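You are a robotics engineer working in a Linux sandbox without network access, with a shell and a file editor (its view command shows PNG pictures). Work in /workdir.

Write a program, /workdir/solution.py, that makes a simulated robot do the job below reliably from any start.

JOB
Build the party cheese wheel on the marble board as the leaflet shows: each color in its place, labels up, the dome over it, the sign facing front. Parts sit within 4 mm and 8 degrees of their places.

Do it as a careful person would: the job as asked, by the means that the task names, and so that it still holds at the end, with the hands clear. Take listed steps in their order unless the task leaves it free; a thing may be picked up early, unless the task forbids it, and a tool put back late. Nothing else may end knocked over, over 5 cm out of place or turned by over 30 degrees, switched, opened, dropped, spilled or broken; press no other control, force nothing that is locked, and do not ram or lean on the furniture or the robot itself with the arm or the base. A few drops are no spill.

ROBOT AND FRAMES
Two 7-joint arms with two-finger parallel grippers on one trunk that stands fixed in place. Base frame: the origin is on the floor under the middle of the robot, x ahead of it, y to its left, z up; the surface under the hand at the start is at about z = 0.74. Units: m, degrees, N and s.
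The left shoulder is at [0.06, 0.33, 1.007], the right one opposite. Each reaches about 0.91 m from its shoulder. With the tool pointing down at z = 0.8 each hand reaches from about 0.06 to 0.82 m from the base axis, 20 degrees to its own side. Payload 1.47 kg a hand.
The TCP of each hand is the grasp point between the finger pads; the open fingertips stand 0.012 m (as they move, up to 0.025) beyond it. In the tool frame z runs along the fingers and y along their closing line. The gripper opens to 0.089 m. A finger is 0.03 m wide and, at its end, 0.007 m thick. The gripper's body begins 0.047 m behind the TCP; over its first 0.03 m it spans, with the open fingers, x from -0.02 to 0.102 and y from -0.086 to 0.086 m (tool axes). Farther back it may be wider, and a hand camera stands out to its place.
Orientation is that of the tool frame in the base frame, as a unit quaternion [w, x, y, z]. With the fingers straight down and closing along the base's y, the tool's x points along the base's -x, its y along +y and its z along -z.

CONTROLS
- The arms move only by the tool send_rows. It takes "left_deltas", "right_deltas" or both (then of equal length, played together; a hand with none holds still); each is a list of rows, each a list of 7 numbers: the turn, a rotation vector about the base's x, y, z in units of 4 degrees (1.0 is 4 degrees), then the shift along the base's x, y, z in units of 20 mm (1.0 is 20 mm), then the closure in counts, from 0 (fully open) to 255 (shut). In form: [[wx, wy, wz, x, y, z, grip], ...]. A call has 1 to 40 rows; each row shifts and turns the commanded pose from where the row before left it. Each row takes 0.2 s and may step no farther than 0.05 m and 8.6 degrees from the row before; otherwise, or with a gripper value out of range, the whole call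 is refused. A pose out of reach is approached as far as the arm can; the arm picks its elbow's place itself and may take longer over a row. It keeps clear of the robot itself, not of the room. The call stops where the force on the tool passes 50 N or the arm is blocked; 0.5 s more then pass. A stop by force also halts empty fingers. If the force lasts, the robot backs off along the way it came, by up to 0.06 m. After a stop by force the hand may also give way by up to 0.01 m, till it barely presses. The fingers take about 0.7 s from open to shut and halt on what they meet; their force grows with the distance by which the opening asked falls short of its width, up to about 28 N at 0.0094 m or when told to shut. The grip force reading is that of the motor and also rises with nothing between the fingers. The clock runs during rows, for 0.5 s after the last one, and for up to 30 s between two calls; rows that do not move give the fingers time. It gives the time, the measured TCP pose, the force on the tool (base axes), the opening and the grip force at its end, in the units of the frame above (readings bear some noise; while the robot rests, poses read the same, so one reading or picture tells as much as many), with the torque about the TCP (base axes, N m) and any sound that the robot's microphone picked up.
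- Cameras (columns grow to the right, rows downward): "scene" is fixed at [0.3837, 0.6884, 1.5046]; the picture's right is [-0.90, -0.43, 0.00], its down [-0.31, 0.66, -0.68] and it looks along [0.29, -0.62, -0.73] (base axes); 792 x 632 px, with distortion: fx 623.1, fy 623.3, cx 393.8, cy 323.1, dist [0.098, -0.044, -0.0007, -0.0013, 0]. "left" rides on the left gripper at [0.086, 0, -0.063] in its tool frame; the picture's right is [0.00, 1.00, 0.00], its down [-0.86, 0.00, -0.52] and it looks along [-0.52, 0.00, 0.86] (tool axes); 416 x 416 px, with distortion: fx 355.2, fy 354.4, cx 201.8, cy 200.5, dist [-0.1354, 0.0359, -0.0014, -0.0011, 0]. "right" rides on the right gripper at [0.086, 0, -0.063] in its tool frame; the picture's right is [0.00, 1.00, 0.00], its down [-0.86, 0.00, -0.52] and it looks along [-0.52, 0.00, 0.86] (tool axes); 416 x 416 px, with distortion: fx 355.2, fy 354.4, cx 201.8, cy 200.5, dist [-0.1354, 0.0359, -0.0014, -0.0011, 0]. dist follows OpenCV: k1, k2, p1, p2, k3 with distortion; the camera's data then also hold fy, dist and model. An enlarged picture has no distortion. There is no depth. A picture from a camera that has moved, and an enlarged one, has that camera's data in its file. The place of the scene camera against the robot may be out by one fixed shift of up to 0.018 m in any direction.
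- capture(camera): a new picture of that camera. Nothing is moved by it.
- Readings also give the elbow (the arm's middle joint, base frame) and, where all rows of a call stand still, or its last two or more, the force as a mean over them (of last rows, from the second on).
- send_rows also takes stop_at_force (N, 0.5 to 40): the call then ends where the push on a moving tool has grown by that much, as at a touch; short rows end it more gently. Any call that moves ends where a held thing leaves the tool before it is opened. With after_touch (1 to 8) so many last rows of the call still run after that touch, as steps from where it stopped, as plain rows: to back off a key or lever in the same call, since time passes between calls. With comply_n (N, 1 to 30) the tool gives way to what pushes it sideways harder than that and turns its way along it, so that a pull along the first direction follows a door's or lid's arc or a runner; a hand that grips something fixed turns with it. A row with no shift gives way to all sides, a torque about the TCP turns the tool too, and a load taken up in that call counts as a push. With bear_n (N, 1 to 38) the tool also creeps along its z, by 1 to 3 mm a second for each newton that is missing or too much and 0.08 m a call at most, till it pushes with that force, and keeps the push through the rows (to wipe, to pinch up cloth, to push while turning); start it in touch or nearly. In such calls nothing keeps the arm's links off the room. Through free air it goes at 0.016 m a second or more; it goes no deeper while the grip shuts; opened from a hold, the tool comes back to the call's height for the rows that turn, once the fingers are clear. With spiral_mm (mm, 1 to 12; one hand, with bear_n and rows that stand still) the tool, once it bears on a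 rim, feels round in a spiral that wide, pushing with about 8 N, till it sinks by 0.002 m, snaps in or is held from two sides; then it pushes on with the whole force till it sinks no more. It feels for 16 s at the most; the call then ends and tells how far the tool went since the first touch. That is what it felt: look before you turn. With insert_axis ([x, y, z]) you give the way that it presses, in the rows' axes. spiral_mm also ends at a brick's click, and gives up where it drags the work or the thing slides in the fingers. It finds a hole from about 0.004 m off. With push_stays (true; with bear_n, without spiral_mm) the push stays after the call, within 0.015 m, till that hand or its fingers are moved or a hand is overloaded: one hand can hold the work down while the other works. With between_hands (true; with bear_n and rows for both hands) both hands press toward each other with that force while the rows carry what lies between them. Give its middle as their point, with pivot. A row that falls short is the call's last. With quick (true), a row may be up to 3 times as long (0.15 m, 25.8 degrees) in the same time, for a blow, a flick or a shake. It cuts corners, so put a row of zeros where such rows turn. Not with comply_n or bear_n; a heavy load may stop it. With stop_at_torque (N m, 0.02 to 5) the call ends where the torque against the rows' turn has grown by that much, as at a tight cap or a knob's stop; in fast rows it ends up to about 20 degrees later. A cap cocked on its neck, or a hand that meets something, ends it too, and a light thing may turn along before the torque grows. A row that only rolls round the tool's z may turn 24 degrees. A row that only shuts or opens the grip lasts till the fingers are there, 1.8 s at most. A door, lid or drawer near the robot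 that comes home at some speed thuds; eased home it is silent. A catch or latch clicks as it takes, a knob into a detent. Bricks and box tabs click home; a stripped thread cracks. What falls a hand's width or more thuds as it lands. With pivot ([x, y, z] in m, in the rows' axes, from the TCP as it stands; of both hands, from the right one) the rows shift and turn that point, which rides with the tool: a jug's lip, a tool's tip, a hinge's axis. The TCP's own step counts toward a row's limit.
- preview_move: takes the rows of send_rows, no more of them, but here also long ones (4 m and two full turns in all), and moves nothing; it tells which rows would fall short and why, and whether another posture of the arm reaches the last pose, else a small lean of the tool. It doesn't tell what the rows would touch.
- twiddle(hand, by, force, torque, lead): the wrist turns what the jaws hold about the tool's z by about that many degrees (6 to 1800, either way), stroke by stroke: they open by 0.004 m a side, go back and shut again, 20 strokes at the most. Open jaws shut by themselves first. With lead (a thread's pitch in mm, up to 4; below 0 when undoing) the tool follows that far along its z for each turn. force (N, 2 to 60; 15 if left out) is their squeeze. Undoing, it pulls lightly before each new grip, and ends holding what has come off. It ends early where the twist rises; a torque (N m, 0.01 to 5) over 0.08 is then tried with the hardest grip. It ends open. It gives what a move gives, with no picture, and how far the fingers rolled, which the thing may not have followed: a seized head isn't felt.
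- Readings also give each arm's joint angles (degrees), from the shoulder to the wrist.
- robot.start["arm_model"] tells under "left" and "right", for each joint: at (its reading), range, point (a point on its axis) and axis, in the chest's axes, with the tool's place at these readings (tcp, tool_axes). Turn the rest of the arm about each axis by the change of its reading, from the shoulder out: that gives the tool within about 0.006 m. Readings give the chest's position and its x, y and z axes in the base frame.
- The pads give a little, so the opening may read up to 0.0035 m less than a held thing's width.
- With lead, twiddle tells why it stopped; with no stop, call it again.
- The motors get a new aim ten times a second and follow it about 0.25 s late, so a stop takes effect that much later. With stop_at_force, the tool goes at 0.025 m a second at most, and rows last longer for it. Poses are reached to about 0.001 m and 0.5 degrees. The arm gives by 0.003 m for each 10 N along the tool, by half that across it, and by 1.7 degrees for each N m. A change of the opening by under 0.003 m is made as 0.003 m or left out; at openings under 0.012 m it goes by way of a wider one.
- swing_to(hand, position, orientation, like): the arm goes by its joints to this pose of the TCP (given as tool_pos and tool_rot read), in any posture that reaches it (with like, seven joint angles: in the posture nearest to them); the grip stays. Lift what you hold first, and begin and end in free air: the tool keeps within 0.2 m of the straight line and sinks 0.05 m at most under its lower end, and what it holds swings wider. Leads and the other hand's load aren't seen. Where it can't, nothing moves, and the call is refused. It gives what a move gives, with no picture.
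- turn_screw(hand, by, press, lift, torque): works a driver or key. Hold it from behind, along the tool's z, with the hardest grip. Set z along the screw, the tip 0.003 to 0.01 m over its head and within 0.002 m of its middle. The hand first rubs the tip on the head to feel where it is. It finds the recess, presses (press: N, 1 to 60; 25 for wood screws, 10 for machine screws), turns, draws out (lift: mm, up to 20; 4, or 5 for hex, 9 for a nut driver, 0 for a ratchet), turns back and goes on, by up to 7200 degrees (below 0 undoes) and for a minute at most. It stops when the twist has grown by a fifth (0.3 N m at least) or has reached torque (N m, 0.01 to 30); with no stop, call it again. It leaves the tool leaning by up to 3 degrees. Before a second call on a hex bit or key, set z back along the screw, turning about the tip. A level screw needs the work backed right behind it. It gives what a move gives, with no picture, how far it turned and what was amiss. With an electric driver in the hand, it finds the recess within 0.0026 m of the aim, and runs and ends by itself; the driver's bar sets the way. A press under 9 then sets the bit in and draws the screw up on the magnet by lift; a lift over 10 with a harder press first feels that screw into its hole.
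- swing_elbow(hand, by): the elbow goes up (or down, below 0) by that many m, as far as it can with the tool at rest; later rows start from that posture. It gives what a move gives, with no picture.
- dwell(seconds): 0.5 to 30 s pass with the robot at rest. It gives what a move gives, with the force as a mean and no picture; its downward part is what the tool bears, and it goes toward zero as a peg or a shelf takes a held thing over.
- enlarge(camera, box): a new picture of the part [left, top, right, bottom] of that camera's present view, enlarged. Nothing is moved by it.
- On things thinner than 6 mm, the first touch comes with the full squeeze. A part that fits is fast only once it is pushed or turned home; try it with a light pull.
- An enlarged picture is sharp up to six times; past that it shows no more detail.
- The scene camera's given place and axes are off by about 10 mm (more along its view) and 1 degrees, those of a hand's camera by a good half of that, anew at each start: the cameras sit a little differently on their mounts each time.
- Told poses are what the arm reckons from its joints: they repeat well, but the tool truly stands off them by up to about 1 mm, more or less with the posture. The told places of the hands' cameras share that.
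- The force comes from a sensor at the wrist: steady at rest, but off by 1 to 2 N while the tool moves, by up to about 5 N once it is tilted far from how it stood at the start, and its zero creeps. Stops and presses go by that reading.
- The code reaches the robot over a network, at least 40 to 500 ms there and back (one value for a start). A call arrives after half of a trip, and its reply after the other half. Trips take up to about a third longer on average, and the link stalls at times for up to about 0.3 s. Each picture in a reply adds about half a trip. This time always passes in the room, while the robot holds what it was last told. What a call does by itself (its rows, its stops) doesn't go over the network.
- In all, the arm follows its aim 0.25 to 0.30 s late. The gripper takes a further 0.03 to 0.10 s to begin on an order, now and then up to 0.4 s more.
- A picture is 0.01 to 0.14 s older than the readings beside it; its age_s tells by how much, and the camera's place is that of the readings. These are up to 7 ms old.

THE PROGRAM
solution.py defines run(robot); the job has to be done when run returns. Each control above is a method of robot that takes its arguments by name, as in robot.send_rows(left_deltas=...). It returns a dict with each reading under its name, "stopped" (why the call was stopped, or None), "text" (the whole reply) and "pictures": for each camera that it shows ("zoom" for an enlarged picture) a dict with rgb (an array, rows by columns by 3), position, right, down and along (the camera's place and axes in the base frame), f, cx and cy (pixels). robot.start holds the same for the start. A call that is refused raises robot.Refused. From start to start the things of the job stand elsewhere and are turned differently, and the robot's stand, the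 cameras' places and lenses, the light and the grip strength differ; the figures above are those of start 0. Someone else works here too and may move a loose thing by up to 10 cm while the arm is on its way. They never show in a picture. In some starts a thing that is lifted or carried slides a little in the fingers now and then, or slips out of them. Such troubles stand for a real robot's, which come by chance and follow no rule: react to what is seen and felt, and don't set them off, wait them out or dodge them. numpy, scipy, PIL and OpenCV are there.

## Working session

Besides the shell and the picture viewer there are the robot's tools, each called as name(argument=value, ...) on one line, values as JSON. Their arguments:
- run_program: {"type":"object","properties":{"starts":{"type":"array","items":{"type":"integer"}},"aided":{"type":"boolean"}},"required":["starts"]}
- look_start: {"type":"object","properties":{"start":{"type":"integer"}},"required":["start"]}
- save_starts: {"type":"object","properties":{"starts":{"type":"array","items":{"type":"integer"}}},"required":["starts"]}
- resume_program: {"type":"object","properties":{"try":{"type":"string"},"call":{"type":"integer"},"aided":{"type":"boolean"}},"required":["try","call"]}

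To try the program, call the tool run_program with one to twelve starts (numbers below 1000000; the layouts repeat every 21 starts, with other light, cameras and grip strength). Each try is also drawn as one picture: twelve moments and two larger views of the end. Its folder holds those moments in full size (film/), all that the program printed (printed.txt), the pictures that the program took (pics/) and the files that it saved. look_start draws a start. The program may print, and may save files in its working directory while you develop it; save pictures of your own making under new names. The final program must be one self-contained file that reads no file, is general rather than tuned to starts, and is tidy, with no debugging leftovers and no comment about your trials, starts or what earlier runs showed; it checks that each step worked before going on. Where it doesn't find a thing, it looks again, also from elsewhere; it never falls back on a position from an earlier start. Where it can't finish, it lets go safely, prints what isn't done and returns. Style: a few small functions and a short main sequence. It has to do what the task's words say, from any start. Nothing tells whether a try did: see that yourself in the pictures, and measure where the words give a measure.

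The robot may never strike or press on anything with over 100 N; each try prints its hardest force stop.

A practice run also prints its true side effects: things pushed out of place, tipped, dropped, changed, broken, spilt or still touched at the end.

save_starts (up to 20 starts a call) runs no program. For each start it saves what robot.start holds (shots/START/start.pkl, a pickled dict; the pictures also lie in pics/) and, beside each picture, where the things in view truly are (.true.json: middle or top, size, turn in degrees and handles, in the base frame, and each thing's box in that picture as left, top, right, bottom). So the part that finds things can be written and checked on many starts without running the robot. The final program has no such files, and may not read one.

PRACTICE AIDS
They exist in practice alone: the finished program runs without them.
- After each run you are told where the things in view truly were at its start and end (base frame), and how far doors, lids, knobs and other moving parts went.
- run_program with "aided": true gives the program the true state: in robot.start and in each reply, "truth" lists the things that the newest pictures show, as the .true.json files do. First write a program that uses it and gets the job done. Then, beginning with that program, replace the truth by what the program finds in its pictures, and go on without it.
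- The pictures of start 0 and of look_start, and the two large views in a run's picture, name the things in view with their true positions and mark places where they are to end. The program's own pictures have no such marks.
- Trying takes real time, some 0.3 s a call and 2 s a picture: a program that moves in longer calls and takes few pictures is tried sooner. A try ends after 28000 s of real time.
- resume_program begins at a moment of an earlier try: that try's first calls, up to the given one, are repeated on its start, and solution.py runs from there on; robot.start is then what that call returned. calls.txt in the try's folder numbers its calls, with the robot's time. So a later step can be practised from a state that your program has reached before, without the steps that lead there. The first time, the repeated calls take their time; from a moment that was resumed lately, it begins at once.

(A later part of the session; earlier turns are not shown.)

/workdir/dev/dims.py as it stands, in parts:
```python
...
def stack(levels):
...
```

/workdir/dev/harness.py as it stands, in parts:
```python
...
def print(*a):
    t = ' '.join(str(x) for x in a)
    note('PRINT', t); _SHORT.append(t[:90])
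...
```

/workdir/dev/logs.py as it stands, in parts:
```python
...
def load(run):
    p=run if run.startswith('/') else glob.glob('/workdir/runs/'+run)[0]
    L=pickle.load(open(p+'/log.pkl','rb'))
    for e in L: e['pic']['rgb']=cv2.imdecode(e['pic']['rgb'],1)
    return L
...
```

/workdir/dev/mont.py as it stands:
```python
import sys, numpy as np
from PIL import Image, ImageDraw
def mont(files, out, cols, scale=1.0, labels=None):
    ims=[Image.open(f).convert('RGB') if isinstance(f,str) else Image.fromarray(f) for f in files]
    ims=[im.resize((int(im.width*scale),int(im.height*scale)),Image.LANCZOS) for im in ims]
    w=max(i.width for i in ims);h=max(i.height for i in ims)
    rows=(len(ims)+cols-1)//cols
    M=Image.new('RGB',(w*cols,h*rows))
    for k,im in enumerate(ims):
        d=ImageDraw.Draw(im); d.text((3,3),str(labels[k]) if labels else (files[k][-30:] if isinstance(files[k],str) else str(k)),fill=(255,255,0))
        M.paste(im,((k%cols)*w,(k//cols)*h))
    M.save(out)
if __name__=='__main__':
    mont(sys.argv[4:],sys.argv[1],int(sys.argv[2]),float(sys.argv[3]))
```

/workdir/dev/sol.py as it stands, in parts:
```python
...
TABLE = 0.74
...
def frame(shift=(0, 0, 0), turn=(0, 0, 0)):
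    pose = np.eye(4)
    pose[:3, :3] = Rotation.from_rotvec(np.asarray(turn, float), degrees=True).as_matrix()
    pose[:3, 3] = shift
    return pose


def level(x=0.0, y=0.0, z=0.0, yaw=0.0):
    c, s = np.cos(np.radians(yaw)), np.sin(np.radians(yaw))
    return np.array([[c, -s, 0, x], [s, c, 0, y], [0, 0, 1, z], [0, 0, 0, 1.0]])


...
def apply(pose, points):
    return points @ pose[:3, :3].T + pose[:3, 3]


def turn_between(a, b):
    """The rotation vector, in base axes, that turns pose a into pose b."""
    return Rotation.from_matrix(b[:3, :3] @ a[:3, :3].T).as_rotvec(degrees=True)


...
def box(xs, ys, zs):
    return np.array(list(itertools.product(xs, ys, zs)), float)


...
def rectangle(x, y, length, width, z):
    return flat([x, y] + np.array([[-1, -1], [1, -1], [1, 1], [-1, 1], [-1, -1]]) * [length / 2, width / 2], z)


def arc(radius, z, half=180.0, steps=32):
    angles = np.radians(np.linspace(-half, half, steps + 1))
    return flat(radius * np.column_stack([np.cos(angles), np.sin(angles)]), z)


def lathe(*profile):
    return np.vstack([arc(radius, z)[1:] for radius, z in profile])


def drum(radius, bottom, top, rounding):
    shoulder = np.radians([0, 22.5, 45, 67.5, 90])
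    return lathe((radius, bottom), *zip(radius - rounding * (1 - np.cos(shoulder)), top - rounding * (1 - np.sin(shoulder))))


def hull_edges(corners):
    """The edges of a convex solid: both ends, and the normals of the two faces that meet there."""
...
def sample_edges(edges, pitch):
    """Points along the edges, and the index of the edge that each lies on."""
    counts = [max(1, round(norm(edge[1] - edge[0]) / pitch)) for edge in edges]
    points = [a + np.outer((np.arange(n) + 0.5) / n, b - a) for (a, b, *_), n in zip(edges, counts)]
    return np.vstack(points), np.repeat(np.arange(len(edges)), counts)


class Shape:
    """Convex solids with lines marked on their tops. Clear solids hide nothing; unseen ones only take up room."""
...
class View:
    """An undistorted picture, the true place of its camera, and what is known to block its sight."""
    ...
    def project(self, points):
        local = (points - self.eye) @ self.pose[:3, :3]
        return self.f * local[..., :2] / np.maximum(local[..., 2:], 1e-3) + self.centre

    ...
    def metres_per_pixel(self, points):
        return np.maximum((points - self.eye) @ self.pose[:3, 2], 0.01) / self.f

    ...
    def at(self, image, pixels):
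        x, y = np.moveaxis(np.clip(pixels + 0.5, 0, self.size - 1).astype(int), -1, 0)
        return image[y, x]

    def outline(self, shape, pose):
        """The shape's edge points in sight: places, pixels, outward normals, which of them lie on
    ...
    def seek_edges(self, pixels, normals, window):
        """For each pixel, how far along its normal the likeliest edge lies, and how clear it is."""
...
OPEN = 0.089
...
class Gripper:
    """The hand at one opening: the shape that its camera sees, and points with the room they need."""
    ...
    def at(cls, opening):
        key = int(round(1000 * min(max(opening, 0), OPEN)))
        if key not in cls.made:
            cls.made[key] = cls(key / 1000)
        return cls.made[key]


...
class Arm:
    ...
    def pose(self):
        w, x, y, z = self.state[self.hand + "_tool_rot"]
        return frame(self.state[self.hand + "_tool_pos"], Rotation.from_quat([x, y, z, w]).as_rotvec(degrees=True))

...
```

View /workdir/dev/m1.png

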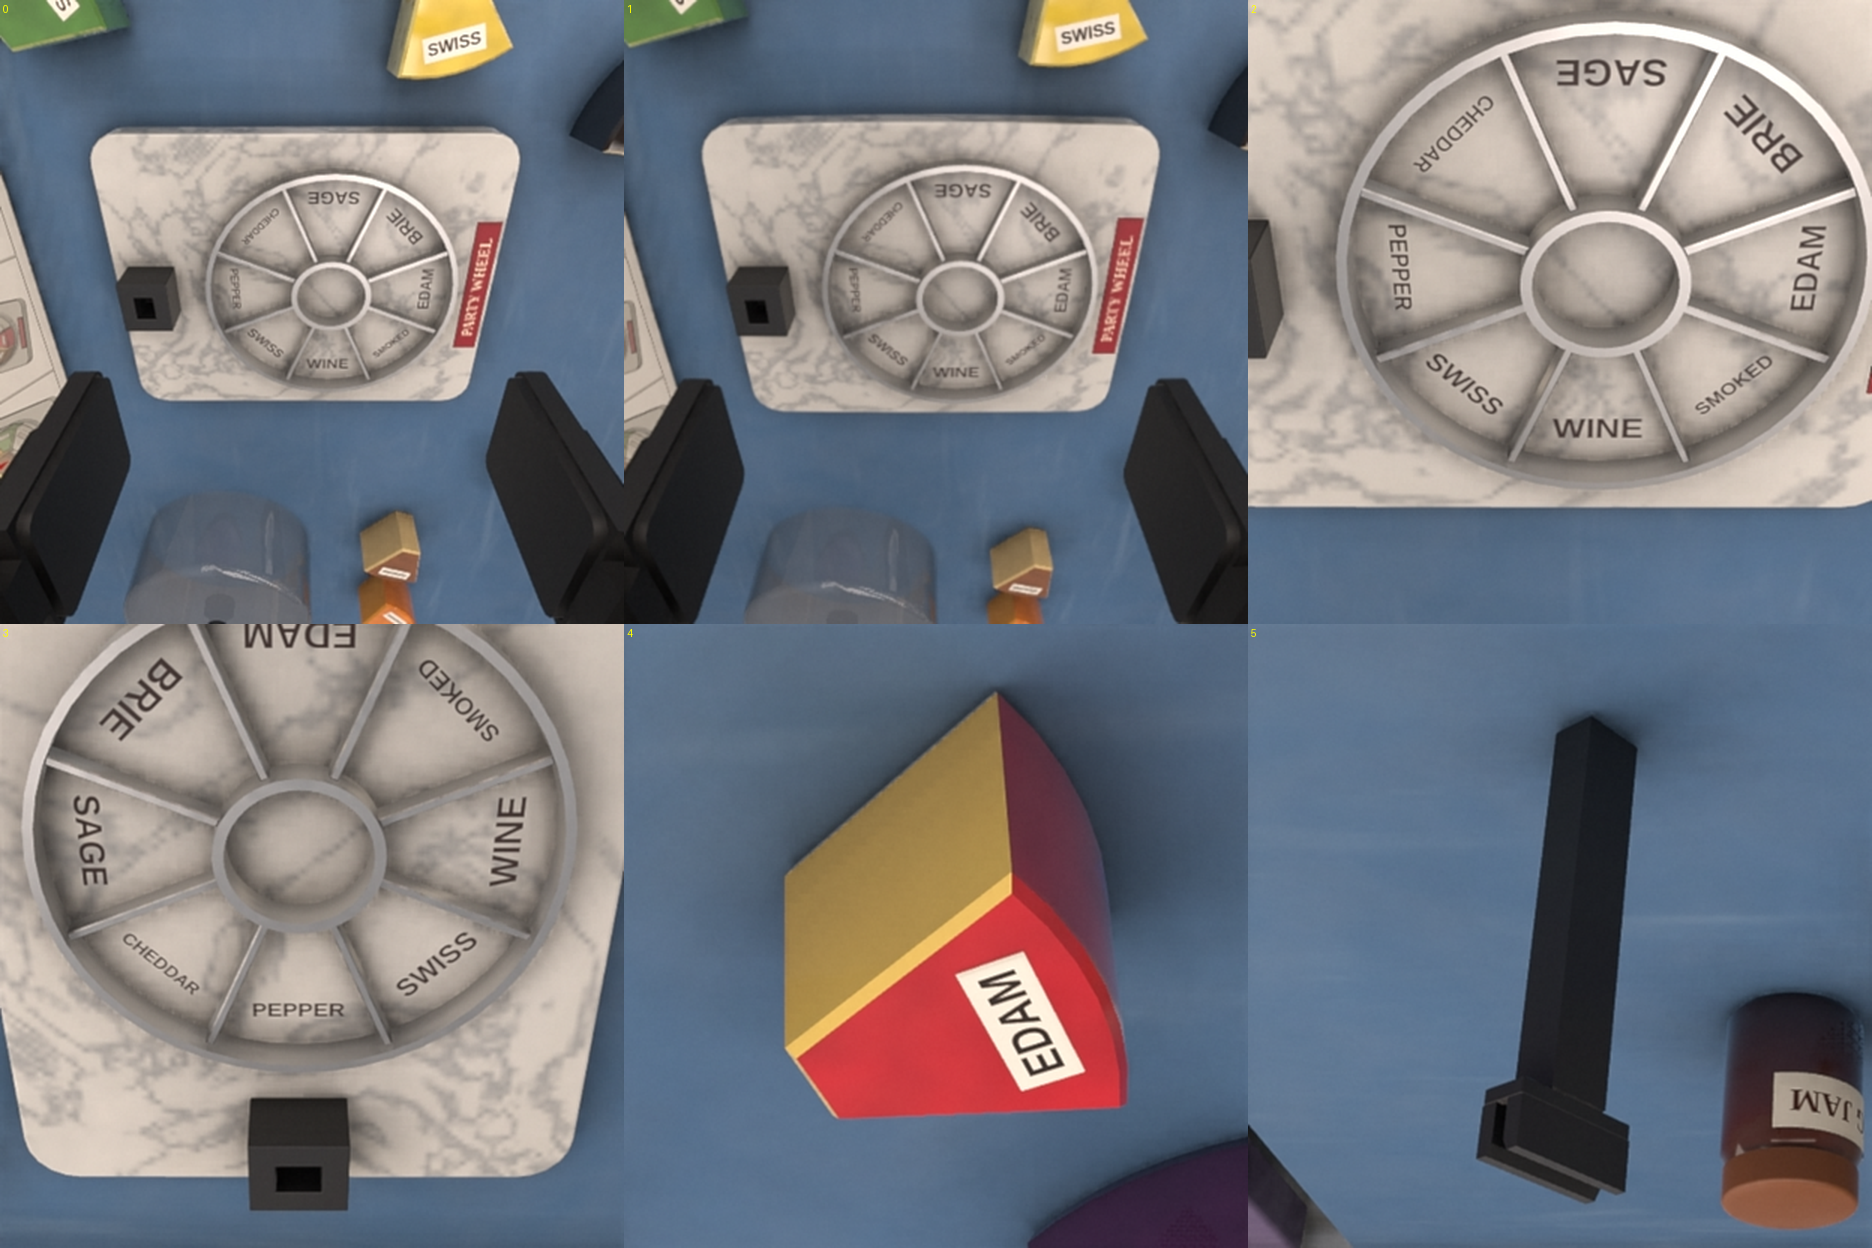

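```bash
cd /workdir/dev && cat > ba.py <<'EOF'
from logs import *
import sol, json, sys
from scipy.spatial import cKDTree
def m_board(p):
    def slab(z,ins): return np.vstack([apply(level(p['cx']+(p['hl']-p['cr'])*x,(p['hw']-p['cr'])*y,0,np.degrees(np.arctan2(y,x))),arc(p['cr']-ins,z,45,4)) for x in(-1,1) for y in(-1,1)])
    spokes=[apply(level(yaw=22.5+45*k),box([0.031,0.078],[y],[p['zs']])) for k in range(8) for y in(-p['sw'],p['sw'])]
    rings=[arc(p['R1'],p['zR'],steps=64),arc(p['R2'],p['zR'],steps=64),arc(p['r1'],p['zr']),arc(p['r2'],p['zr'])]
    return [np.vstack([slab(p['z0'],0),slab(p['zt'],0)]),box([p['sx']-p['sa'],p['sx']+p['sa']],[-p['sb'],p['sb']],[p['zk'],p['st']])],[rectangle(p['sx'],0,p['ha'],p['hb'],p['st']+1e-4),rectangle(p['lx'],0,p['la'],p['lb'],p['zl']),*spokes,*rings],[]
def m_wedge(p):
    def ring(z,c=0.):
        return np.vstack([arc(p['R']-c,z,np.degrees(np.arcsin((p['w1']-1.3*c)/(p['R']-c))),6),box([p['r0']+c],np.array([-1,1])*(p['w0']-.67*c),[z])])-[.054,0,0]
    return [np.vstack([ring(p['z0']),ring(p['h1']),ring(p['h'],p['c'])])],[rectangle(p['lx'],0,p['la'],p['lb'],p['h']+2e-4)],[]
def m_jar(p): return [lathe((p['r'],p['z0']),(p['r'],p['h']-.001),(p['r']-.001,p['h']))],[],[]
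def m_post(p): return [box([-p['a'],p['a']],[-p['b'],p['b']],[0,p['z1']]),box([-p['ha'],p['ha']],[-p['hb'],p['hb']],[p['z1'],p['h']])],[box([x],[-.016,.016],[p['h']+2e-4]) for x in(-p['g'],p['g'])],[]
def m_block(p): return [box([-p['a'],p['a']],[-p['b'],p['b']],[0,p['h']]),box([p['sx']-p['t'],p['sx']+p['t']],[p['sy']-p['w'],p['sy']+p['w']],[p['h'],p['top']])],[rectangle(0,p['hy'],p['ha'],p['hb'],p['h']+2e-4)],[]
def m_dome(p): return [drum(p['r'],p['z0'],p['h'],p['c'])],[],[drum(p['R'],0,p['H'],p['C'])]
MOD={'board':(m_board,dict(cx=.0192,hl=.13,hw=.105,cr=.02,z0=0,zt=.02,sx=.1235,sa=.016,sb=.018,zk=.02,st=.046,ha=.0125,hb=.0165,lx=-.1003,la=.016,lb=.1008,zl=.0203,zs=.029,sw=.001,R1=.0858,R2=.0823,zR=.032,r1=.0271,r2=.0244,zr=.028),.005),
'wedge':(m_wedge,dict(R=.08,w1=.0287,r0=.028,w0=.0095,z0=0,h1=.0417,h=.044,c=.0016,lx=.0118,la=.0112,lb=.0303),.003),
'jar':(m_jar,dict(r=.022,z0=0,h=.064),.003),'post':(m_post,dict(a=.006,b=.008,z1=.1,ha=.006,hb=.016,h=.116,g=.0031),.003),
'block':(m_block,dict(a=.028,b=.07,h=.022,sx=.0006,t=.0015,sy=-.024,w=.035,top=.068,hy=.046,ha=.014,hb=.018),.005),
'dome':(m_dome,dict(r=.015,z0=.0917,h=.109,c=.003,R=.0899,H=.081,C=.0075),.008)}
def build(n):
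    fn,p,pitch=MOD[n]; so,ma,cl=fn(p); sh=Shape(so,ma,clear=cl,pitch=pitch)
    V=np.vstack([*so,*cl,*ma]); offs=np.cumsum([0]+[len(a) for a in (*so,*cl,*ma)])
    E=[];grp=[]
    for k,s in enumerate((*so,*cl)):
        T=cKDTree(s)
        for e in hull_edges(s): E.append((T.query(e[0])[1]+offs[k],T.query(e[1])[1]+offs[k])); grp.append(k)
    for k,m in enumerate(ma,len(so)+len(cl)):
        for i in range(len(m)-1): E.append((offs[k]+i,offs[k]+i+1)); grp.append(k)
    _,idx=sample_edges([(V[a],V[b]) for a,b in E],pitch); E=np.array(E)[idx]
    t=norm(sh.points-V[E[:,0]],axis=1)/norm(V[E[:,1]]-V[E[:,0]],axis=1)
    D=[]
    for k in p:
        q=dict(p);q[k]+=1e-5; a,b,c=fn(q); d=(np.vstack([*a,*c,*b])-V)/1e-5
        D.append(d[E[:,0]]*(1-t[:,None])+d[E[:,1]]*t[:,None])
    return sh,np.stack(D,2),cKDTree(sh.points),np.array(grp)[idx]
def truth(s):
    T={}
    for f in glob.glob(f'/workdir/shots/{s%21}/pics/*true*'):
        for t in json.load(open(f))['things']: T[t['name']]=t
    return T
def obj(t):
    n=t['name'];c=t['centre']
    k='wedge' if 'piece' in n else 'jar' if 'jar' in n else 'dome' if 'dome' in n else 'post' if 'post' in n else 'block' if 'block' in n else 'board' if 'board' in n else None
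    return k,level(c[0]-(.0192 if k=='board' else 0),c[1],TABLE,t['yaw']+(-90 if k=='wedge' else 90))
views=[];OBJ={};MOUNT={};ARM={}
cal=np.load('cal3b.npy')
def add(s,hand,pic,tool,opening,M):
    MOUNT.setdefault((s,hand),M)
    key=(s,hand,tuple(tool[:3].round(3).ravel())); ARM.setdefault(key,np.zeros(6))
    v=View(pic,M,[(Gripper.at(opening).shape,tool)]); v.key=key; v.tool=tool; v.s=s; v.hand=hand; v.edges=v.solid=v.rgb=None; views.append(v)
for r in('005','006'):
    for e in pickle.load(open(glob.glob(f'/workdir/runs/{r}*')[0]+'/log.pkl','rb')):
        if e['box'] is None or e['tag'] in('grip','fing','dome','knob'): continue
        T=np.eye(4);T[:3,3],T[:3,:3]=e['pose']; add(3,e['hand'],e['pic'],T,OPEN,frame(cal[:3],np.degrees(cal[3:6])))
for r,s,sel in eval(open('ba_runs.txt').read()):
    L=load(r)
    for k,e in enumerate(L):
        if k in sel: add(s,e['hand'],e['pic'],e['tool'],e['opening'],[x for x in L if x['hand']==e['hand']][-1]['mount'])
    if 'block' not in str(truth(s).keys()):
        for e in L:
            for t in e['truth'] or []:
                if 'block' in t['name']: OBJ.setdefault((s,t['name']),[*obj(t),np.zeros(3)])
for s in {v.s for v in views}:
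    for n,t in truth(s).items():
        if obj(t)[0]: OBJ[(s,n)]=[*obj(t),np.zeros(3)]
ix={};N=0
for key,n in [(k,len(MOD[k][1])) for k in MOD]+[(k,6) for k in MOUNT]+[(k,6) for k in ARM]+[(k,3) for k in OBJ]: ix[key]=np.arange(N,N+n);N+=n
P0={k:np.array(list(MOD[k][1].values())) for k in MOD}
print(len(views),'views',N,'unknowns')
for it,w in enumerate((.005,.004,.003,.002,.0015,.0012,.001,.0008,.0008)):
    B={k:build(k) for k in MOD}; H=np.zeros((N,N));g=np.zeros(N); stat={}
    for v in views:
        a=ARM[v.key]; dT=level(*v.tool[:3,3])@frame(a[:3],np.degrees(a[3:]))@level(*-v.tool[:3,3])
        v.pose=dT@v.told@MOUNT[v.s,v.hand]; v.eye=v.pose[:3,3]
        O={k:(n,level(*d[:2])@P@level(yaw=np.degrees(d[2]))) for k,(n,P,d) in OBJ.items() if k[0]==v.s}
        for k,(n,P) in O.items():
            sh,D,T,grp=B[n]; q=v.project(apply(P,sh.middle)); 
            if (np.abs(q-208)>208+sh.radius/v.metres_per_pixel(P[:3,3])).any(): continue
            v.screens[1:]=[(B[m][0],Q) for j,(m,Q) in O.items() if j!=k]
            X,px,nn,rim,_=v.outline(sh,P)
            if len(X)<25: continue
            i=T.query(apply(inv(P),X))[1]; size=v.metres_per_pixel(X)
            off,clear=v.seek_edges(px,nn,max(2.,w/size.mean()))
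            push=np.column_stack([nn,-(nn*(px-v.centre)).sum(1)/v.f])@v.pose[:3,:3].T
            pc=push@v.pose[:3,:3]; Xc=apply(inv(v.pose),X)
            J=np.hstack([np.einsum('ni,nij->nj',push@P[:3,:3],D[i]),-pc,-np.cross(Xc,pc),-push,-np.cross(X-v.tool[:3,3],push),push[:,:2],np.cross(X-P[:3,3],push)[:,2:]])
            noise=np.maximum(max(w/4,.00015),.4*size); r=off*size
            W=clear*min(1,60/len(X))/noise**2/(1+(r/noise)**2/2)
            I=np.r_[ix[n],ix[v.s,v.hand],ix[v.key],ix[k]]; H[np.ix_(I,I)]+=J.T*W@J; g[I]+=J.T@(W*r)
            for gg in np.unique(grp[i]): stat.setdefault((n,min(gg,4) if n!='board' or gg<20 else gg),[]).extend((r/size)[grp[i]==gg])
    def prior(k,val,sd): H[ix[k],ix[k]]+=1/np.array(sd)**2; g[ix[k]]-=val/np.array(sd)**2
    for k in MOD: prior(k,np.array(list(MOD[k][1].values()))-P0[k],[.00002 if (k,q) in {('board','zk'),('wedge','z0')} else .002 for q in MOD[k][1]])
    for k in MOUNT: prior(k,np.zeros(6),[.02]*6)
    for k in ARM: prior(k,ARM[k],[.0006]*3+[.0015]*3)
    for k in OBJ: prior(k,OBJ[k][2],[.002 if OBJ[k][0]=='board' else .0003,.0003,.005])
    x=np.linalg.solve(H,g)
    for k in MOD:
        for q,d in zip(MOD[k][1],x[ix[k]]): MOD[k][1][q]+=d
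    for k in MOUNT: MOUNT[k]=MOUNT[k]@frame(x[ix[k]][:3],np.degrees(x[ix[k]][3:]))
    for k in ARM: ARM[k]=ARM[k]+x[ix[k]]
    for k in OBJ: OBJ[k][2]=OBJ[k][2]+x[ix[k]]
    print(it,np.abs(x).max().round(4),flush=True)
for k in MOD: print(k,{a:round(float(b)*1000,2) for a,b in MOD[k][1].items()})
for k,M in MOUNT.items(): print(k,(M[:3,3]*1000).round(1),turn_between(np.eye(4),M).round(2))
A=np.array(list(ARM.values())); print('arm sd',(A[:,:3].std(0)*1000).round(2),np.degrees(A[:,3:].std(0)).round(2))
print({k[0]:(v[2]*[1000,1000,57]).round(1) for k,v in OBJ.items() if v[0]=='board'})
print({f'{k[0]}{k[1]}':(round(float(np.median(v)),2),round(float(np.median(np.abs(v))),2)) for k,v in sorted(stat.items())})
pickle.dump(MOUNT,open('ba_mounts.pkl','wb'))
EOF
echo "[('009_start0',0,range(29)),('009_start7',7,range(29)),('011_start0',0,range(33))]" > ba_runs.txt; time python3 ba.py
```

```text
158 views 589 unknowns
0 0.0072
1 0.0032
2 0.0033
3 0.0036
4 0.0025
5 0.0019
6 0.0021
7 0.0016
8 0.0011
board {'cx': 18.01, 'hl': 129.94, 'hw': 104.9, 'cr': 19.62, 'z0': -0.67, 'zt': 16.74, 'sx': 121.86, 'sa': 15.97, 'sb': 17.77, 'zk': 19.99, 'st': 43.65, 'ha': 12.27, 'hb': 16.03, 'lx': -101.03, 'la': 15.8, 'lb': 100.09, 'zl': 17.84, 'zs': 25.42, 'sw': 1.18, 'R1': 84.55, 'R2': 81.02, 'zR': 29.7, 'r1': 27.07, 'r2': 23.18, 'zr': 29.69}
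wedge {'R': 79.65, 'w1': 28.47, 'r0': 28.38, 'w0': 9.5, 'z0': 0.12, 'h1': 40.78, 'h': 41.07, 'c': -0.04, 'lx': 11.93, 'la': 11.52, 'lb': 30.51}
jar {'r': 21.36, 'z0': -0.72, 'h': 62.25}
post {'a': 5.96, 'b': 7.88, 'z1': 98.69, 'ha': 6.0, 'hb': 15.92, 'h': 114.18, 'g': 3.03}
block {'a': 27.94, 'b': 70.0, 'h': 20.21, 'sx': 1.19, 't': 1.57, 'sy': -24.13, 'w': 34.98, 'top': 66.41, 'hy': 45.87, 'ha': 13.84, 'hb': 17.91}
dome {'r': 14.78, 'z0': 89.61, 'h': 107.31, 'c': 3.78, 'R': 89.61, 'H': 79.64, 'C': 8.64}
(3, 'right') [-1.6  5.4 -4.5] [-0.12 -0.11 -0.07]
(0, 'left') [-0.4 -0.6 -2.4] [-0.37  0.06 -0.57]
(0, 'right') [ 5.  -8.8  6.6] [-0.11 -0.33 -0.49]
(7, 'left') [ 4.7  8.2 -0.9] [-0.08  0.5  -0.09]
(7, 'right') [ 0.8 -0.3 -6.4] [0.18 0.09 0.02]
arm sd [0.46 0.48 0.33] [0.05 0.07 0.05]
{0: array([ 1.6, -0.1, -0. ]), 3: array([ 1.3, -0. ,  0.1]), 7: array([1. , 0.4, 0. ])}
{'block0': (-0.01, 0.27), 'block1': (-0.02, 0.44), 'block2': (-0.06, 0.21), 'board0': (0.02, 0.14), 'board1': (0.0, 0.27), 'board2': (-0.02, 0.25), 'board3': (-0.03, 0.18), 'board4': (0.01, 0.18), 'board20': (-0.01, 0.12), 'board21': (-0.08, 0.18), 'board22': (0.02, 0.12), 'board23': (-0.06, 0.16), 'dome0': (0.0, 0.15), 'dome1': (-0.01, 0.22), 'jar0': (-0.18, 0.7), 'post0': (-0.03, 0.24), 'post1': (0.0, 0.33), 'post2': (-0.02, 0.15), 'post3': (-0.12, 0.23), 'wedge0': (-0.0, 0.36), 'wedge1': (0.28, 0.37)}
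real	0m18.427s
user	0m27.851s
sys	0m0.891s
```

```bash
cd /workdir/dev && python3 - <<'EOF'
s=open('ba.py').read()
s=s.replace("cx=.0192,hl=.13,hw=.105,cr=.02,z0=0,zt=.02,sx=.1235","cx=.018,hl=.13,hw=.105,cr=.02,z0=0,zt=.019,sx=.122").replace("zl=.0203,zs=.029,sw=.001,R1=.0858,R2=.0823,zR=.032,r1=.0271,r2=.0244,zr=.028","zl=.0202,zs=.028,sw=.001,R1=.0846,R2=.081,zR=.032,r1=.027,r2=.0232,zr=.032").replace("lx=-.1003","lx=-.101").replace("(.0192 if","(.018 if")
s=s.replace("{('board','zk'),('wedge','z0')}","{('board','zk'),('wedge','z0'),('board','st'),('block','h'),('block','top'),('post','h'),('dome','h'),('jar','h')}").replace(".00002 if",".000002 if")
s=s.replace("def add(s,hand,pic,tool,opening,M):\n    MOUNT.setdefault((s,hand),M)","M0=pickle.load(open('ba_mounts.pkl','rb'))\ndef add(s,hand,pic,tool,opening,M):\n    MOUNT.setdefault((s,hand),M0[s,hand]@level(z=-.002))")
s=s.replace("(.005,.004,.003,.002,.0015,.0012,.001,.0008,.0008)","(.002,.0015,.0012,.001,.0008,.0008,.0008,.0008,.0008,.0008,.0008,.0008)").replace("open('ba_mounts.pkl','wb')","open('ba_mounts2.pkl','wb')")
s+='''
ims=[]
for v in views:
    pass
'''
open('ba.py','w').write(s)
EOF
python3 ba.py
```

```text
158 views 589 unknowns
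0 0.0065
1 0.0049
2 0.002
3 0.0027
4 0.0012
5 0.0008
6 0.0014
7 0.0011
8 0.0008
9 0.0006
10 0.0003
11 0.0014
board {'cx': 18.05, 'hl': 130.14, 'hw': 105.05, 'cr': 19.67, 'z0': -0.53, 'zt': 17.01, 'sx': 121.43, 'sa': 15.59, 'sb': 17.73, 'zk': 20.0, 'st': 46.0, 'ha': 12.23, 'hb': 15.92, 'lx': -101.19, 'la': 15.85, 'lb': 100.26, 'zl': 18.11, 'zs': 25.73, 'sw': 1.18, 'R1': 84.68, 'R2': 81.14, 'zR': 29.96, 'r1': 27.12, 'r2': 23.22, 'zr': 29.96}
wedge {'R': 79.86, 'w1': 28.57, 'r0': 28.25, 'w0': 9.47, 'z0': 0.0, 'h1': 40.08, 'h': 42.37, 'c': 1.4, 'lx': 11.8, 'la': 11.45, 'lb': 30.47}
jar {'r': 21.29, 'z0': 0.58, 'h': 64.0}
post {'a': 5.95, 'b': 7.91, 'z1': 99.26, 'ha': 5.96, 'hb': 15.95, 'h': 116.0, 'g': 3.04}
block {'a': 27.85, 'b': 70.35, 'h': 22.0, 'sx': 1.26, 't': 1.52, 'sy': -24.43, 'w': 34.98, 'top': 68.0, 'hy': 45.72, 'ha': 13.79, 'hb': 18.35}
dome {'r': 14.8, 'z0': 90.08, 'h': 109.0, 'c': 5.19, 'R': 89.64, 'H': 80.38, 'C': 8.72}
(3, 'right') [-1.6  5.1 -5.8] [-0.18 -0.12 -0.09]
(0, 'left') [-0.6 -0.6 -3.1] [-0.36  0.08 -0.57]
(0, 'right') [ 5.1 -8.6  5.9] [-0.09 -0.33 -0.49]
(7, 'left') [ 5.1  7.9 -1.6] [-0.09  0.43 -0.08]
(7, 'right') [ 0.8 -0.2 -7.2] [0.21 0.11 0.02]
arm sd [0.57 0.56 0.52] [0.08 0.1  0.04]
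{0: array([ 0.4, -0.1, -0. ]), 3: array([0.2, 0.1, 0.1]), 7: array([0. , 0.3, 0. ])}
{'block0': (-0.01, 0.3), 'block1': (-0.02, 0.47), 'block2': (-0.21, 0.46), 'board0': (0.03, 0.12), 'board1': (-0.03, 0.36), 'board2': (-0.22, 0.37), 'board3': (-0.03, 0.18), 'board4': (0.01, 0.17), 'board20': (-0.0, 0.13), 'board21': (-0.08, 0.17), 'board22': (0.01, 0.11), 'board23': (-0.06, 0.15), 'dome0': (0.01, 0.15), 'dome1': (-0.01, 0.22), 'jar0': (-0.13, 0.69), 'post0': (-0.03, 0.27), 'post1': (0.01, 0.57), 'post2': (-0.11, 0.28), 'post3': (-0.34, 0.42), 'wedge0': (-0.03, 0.34), 'wedge1': (-0.06, 0.26)}
```

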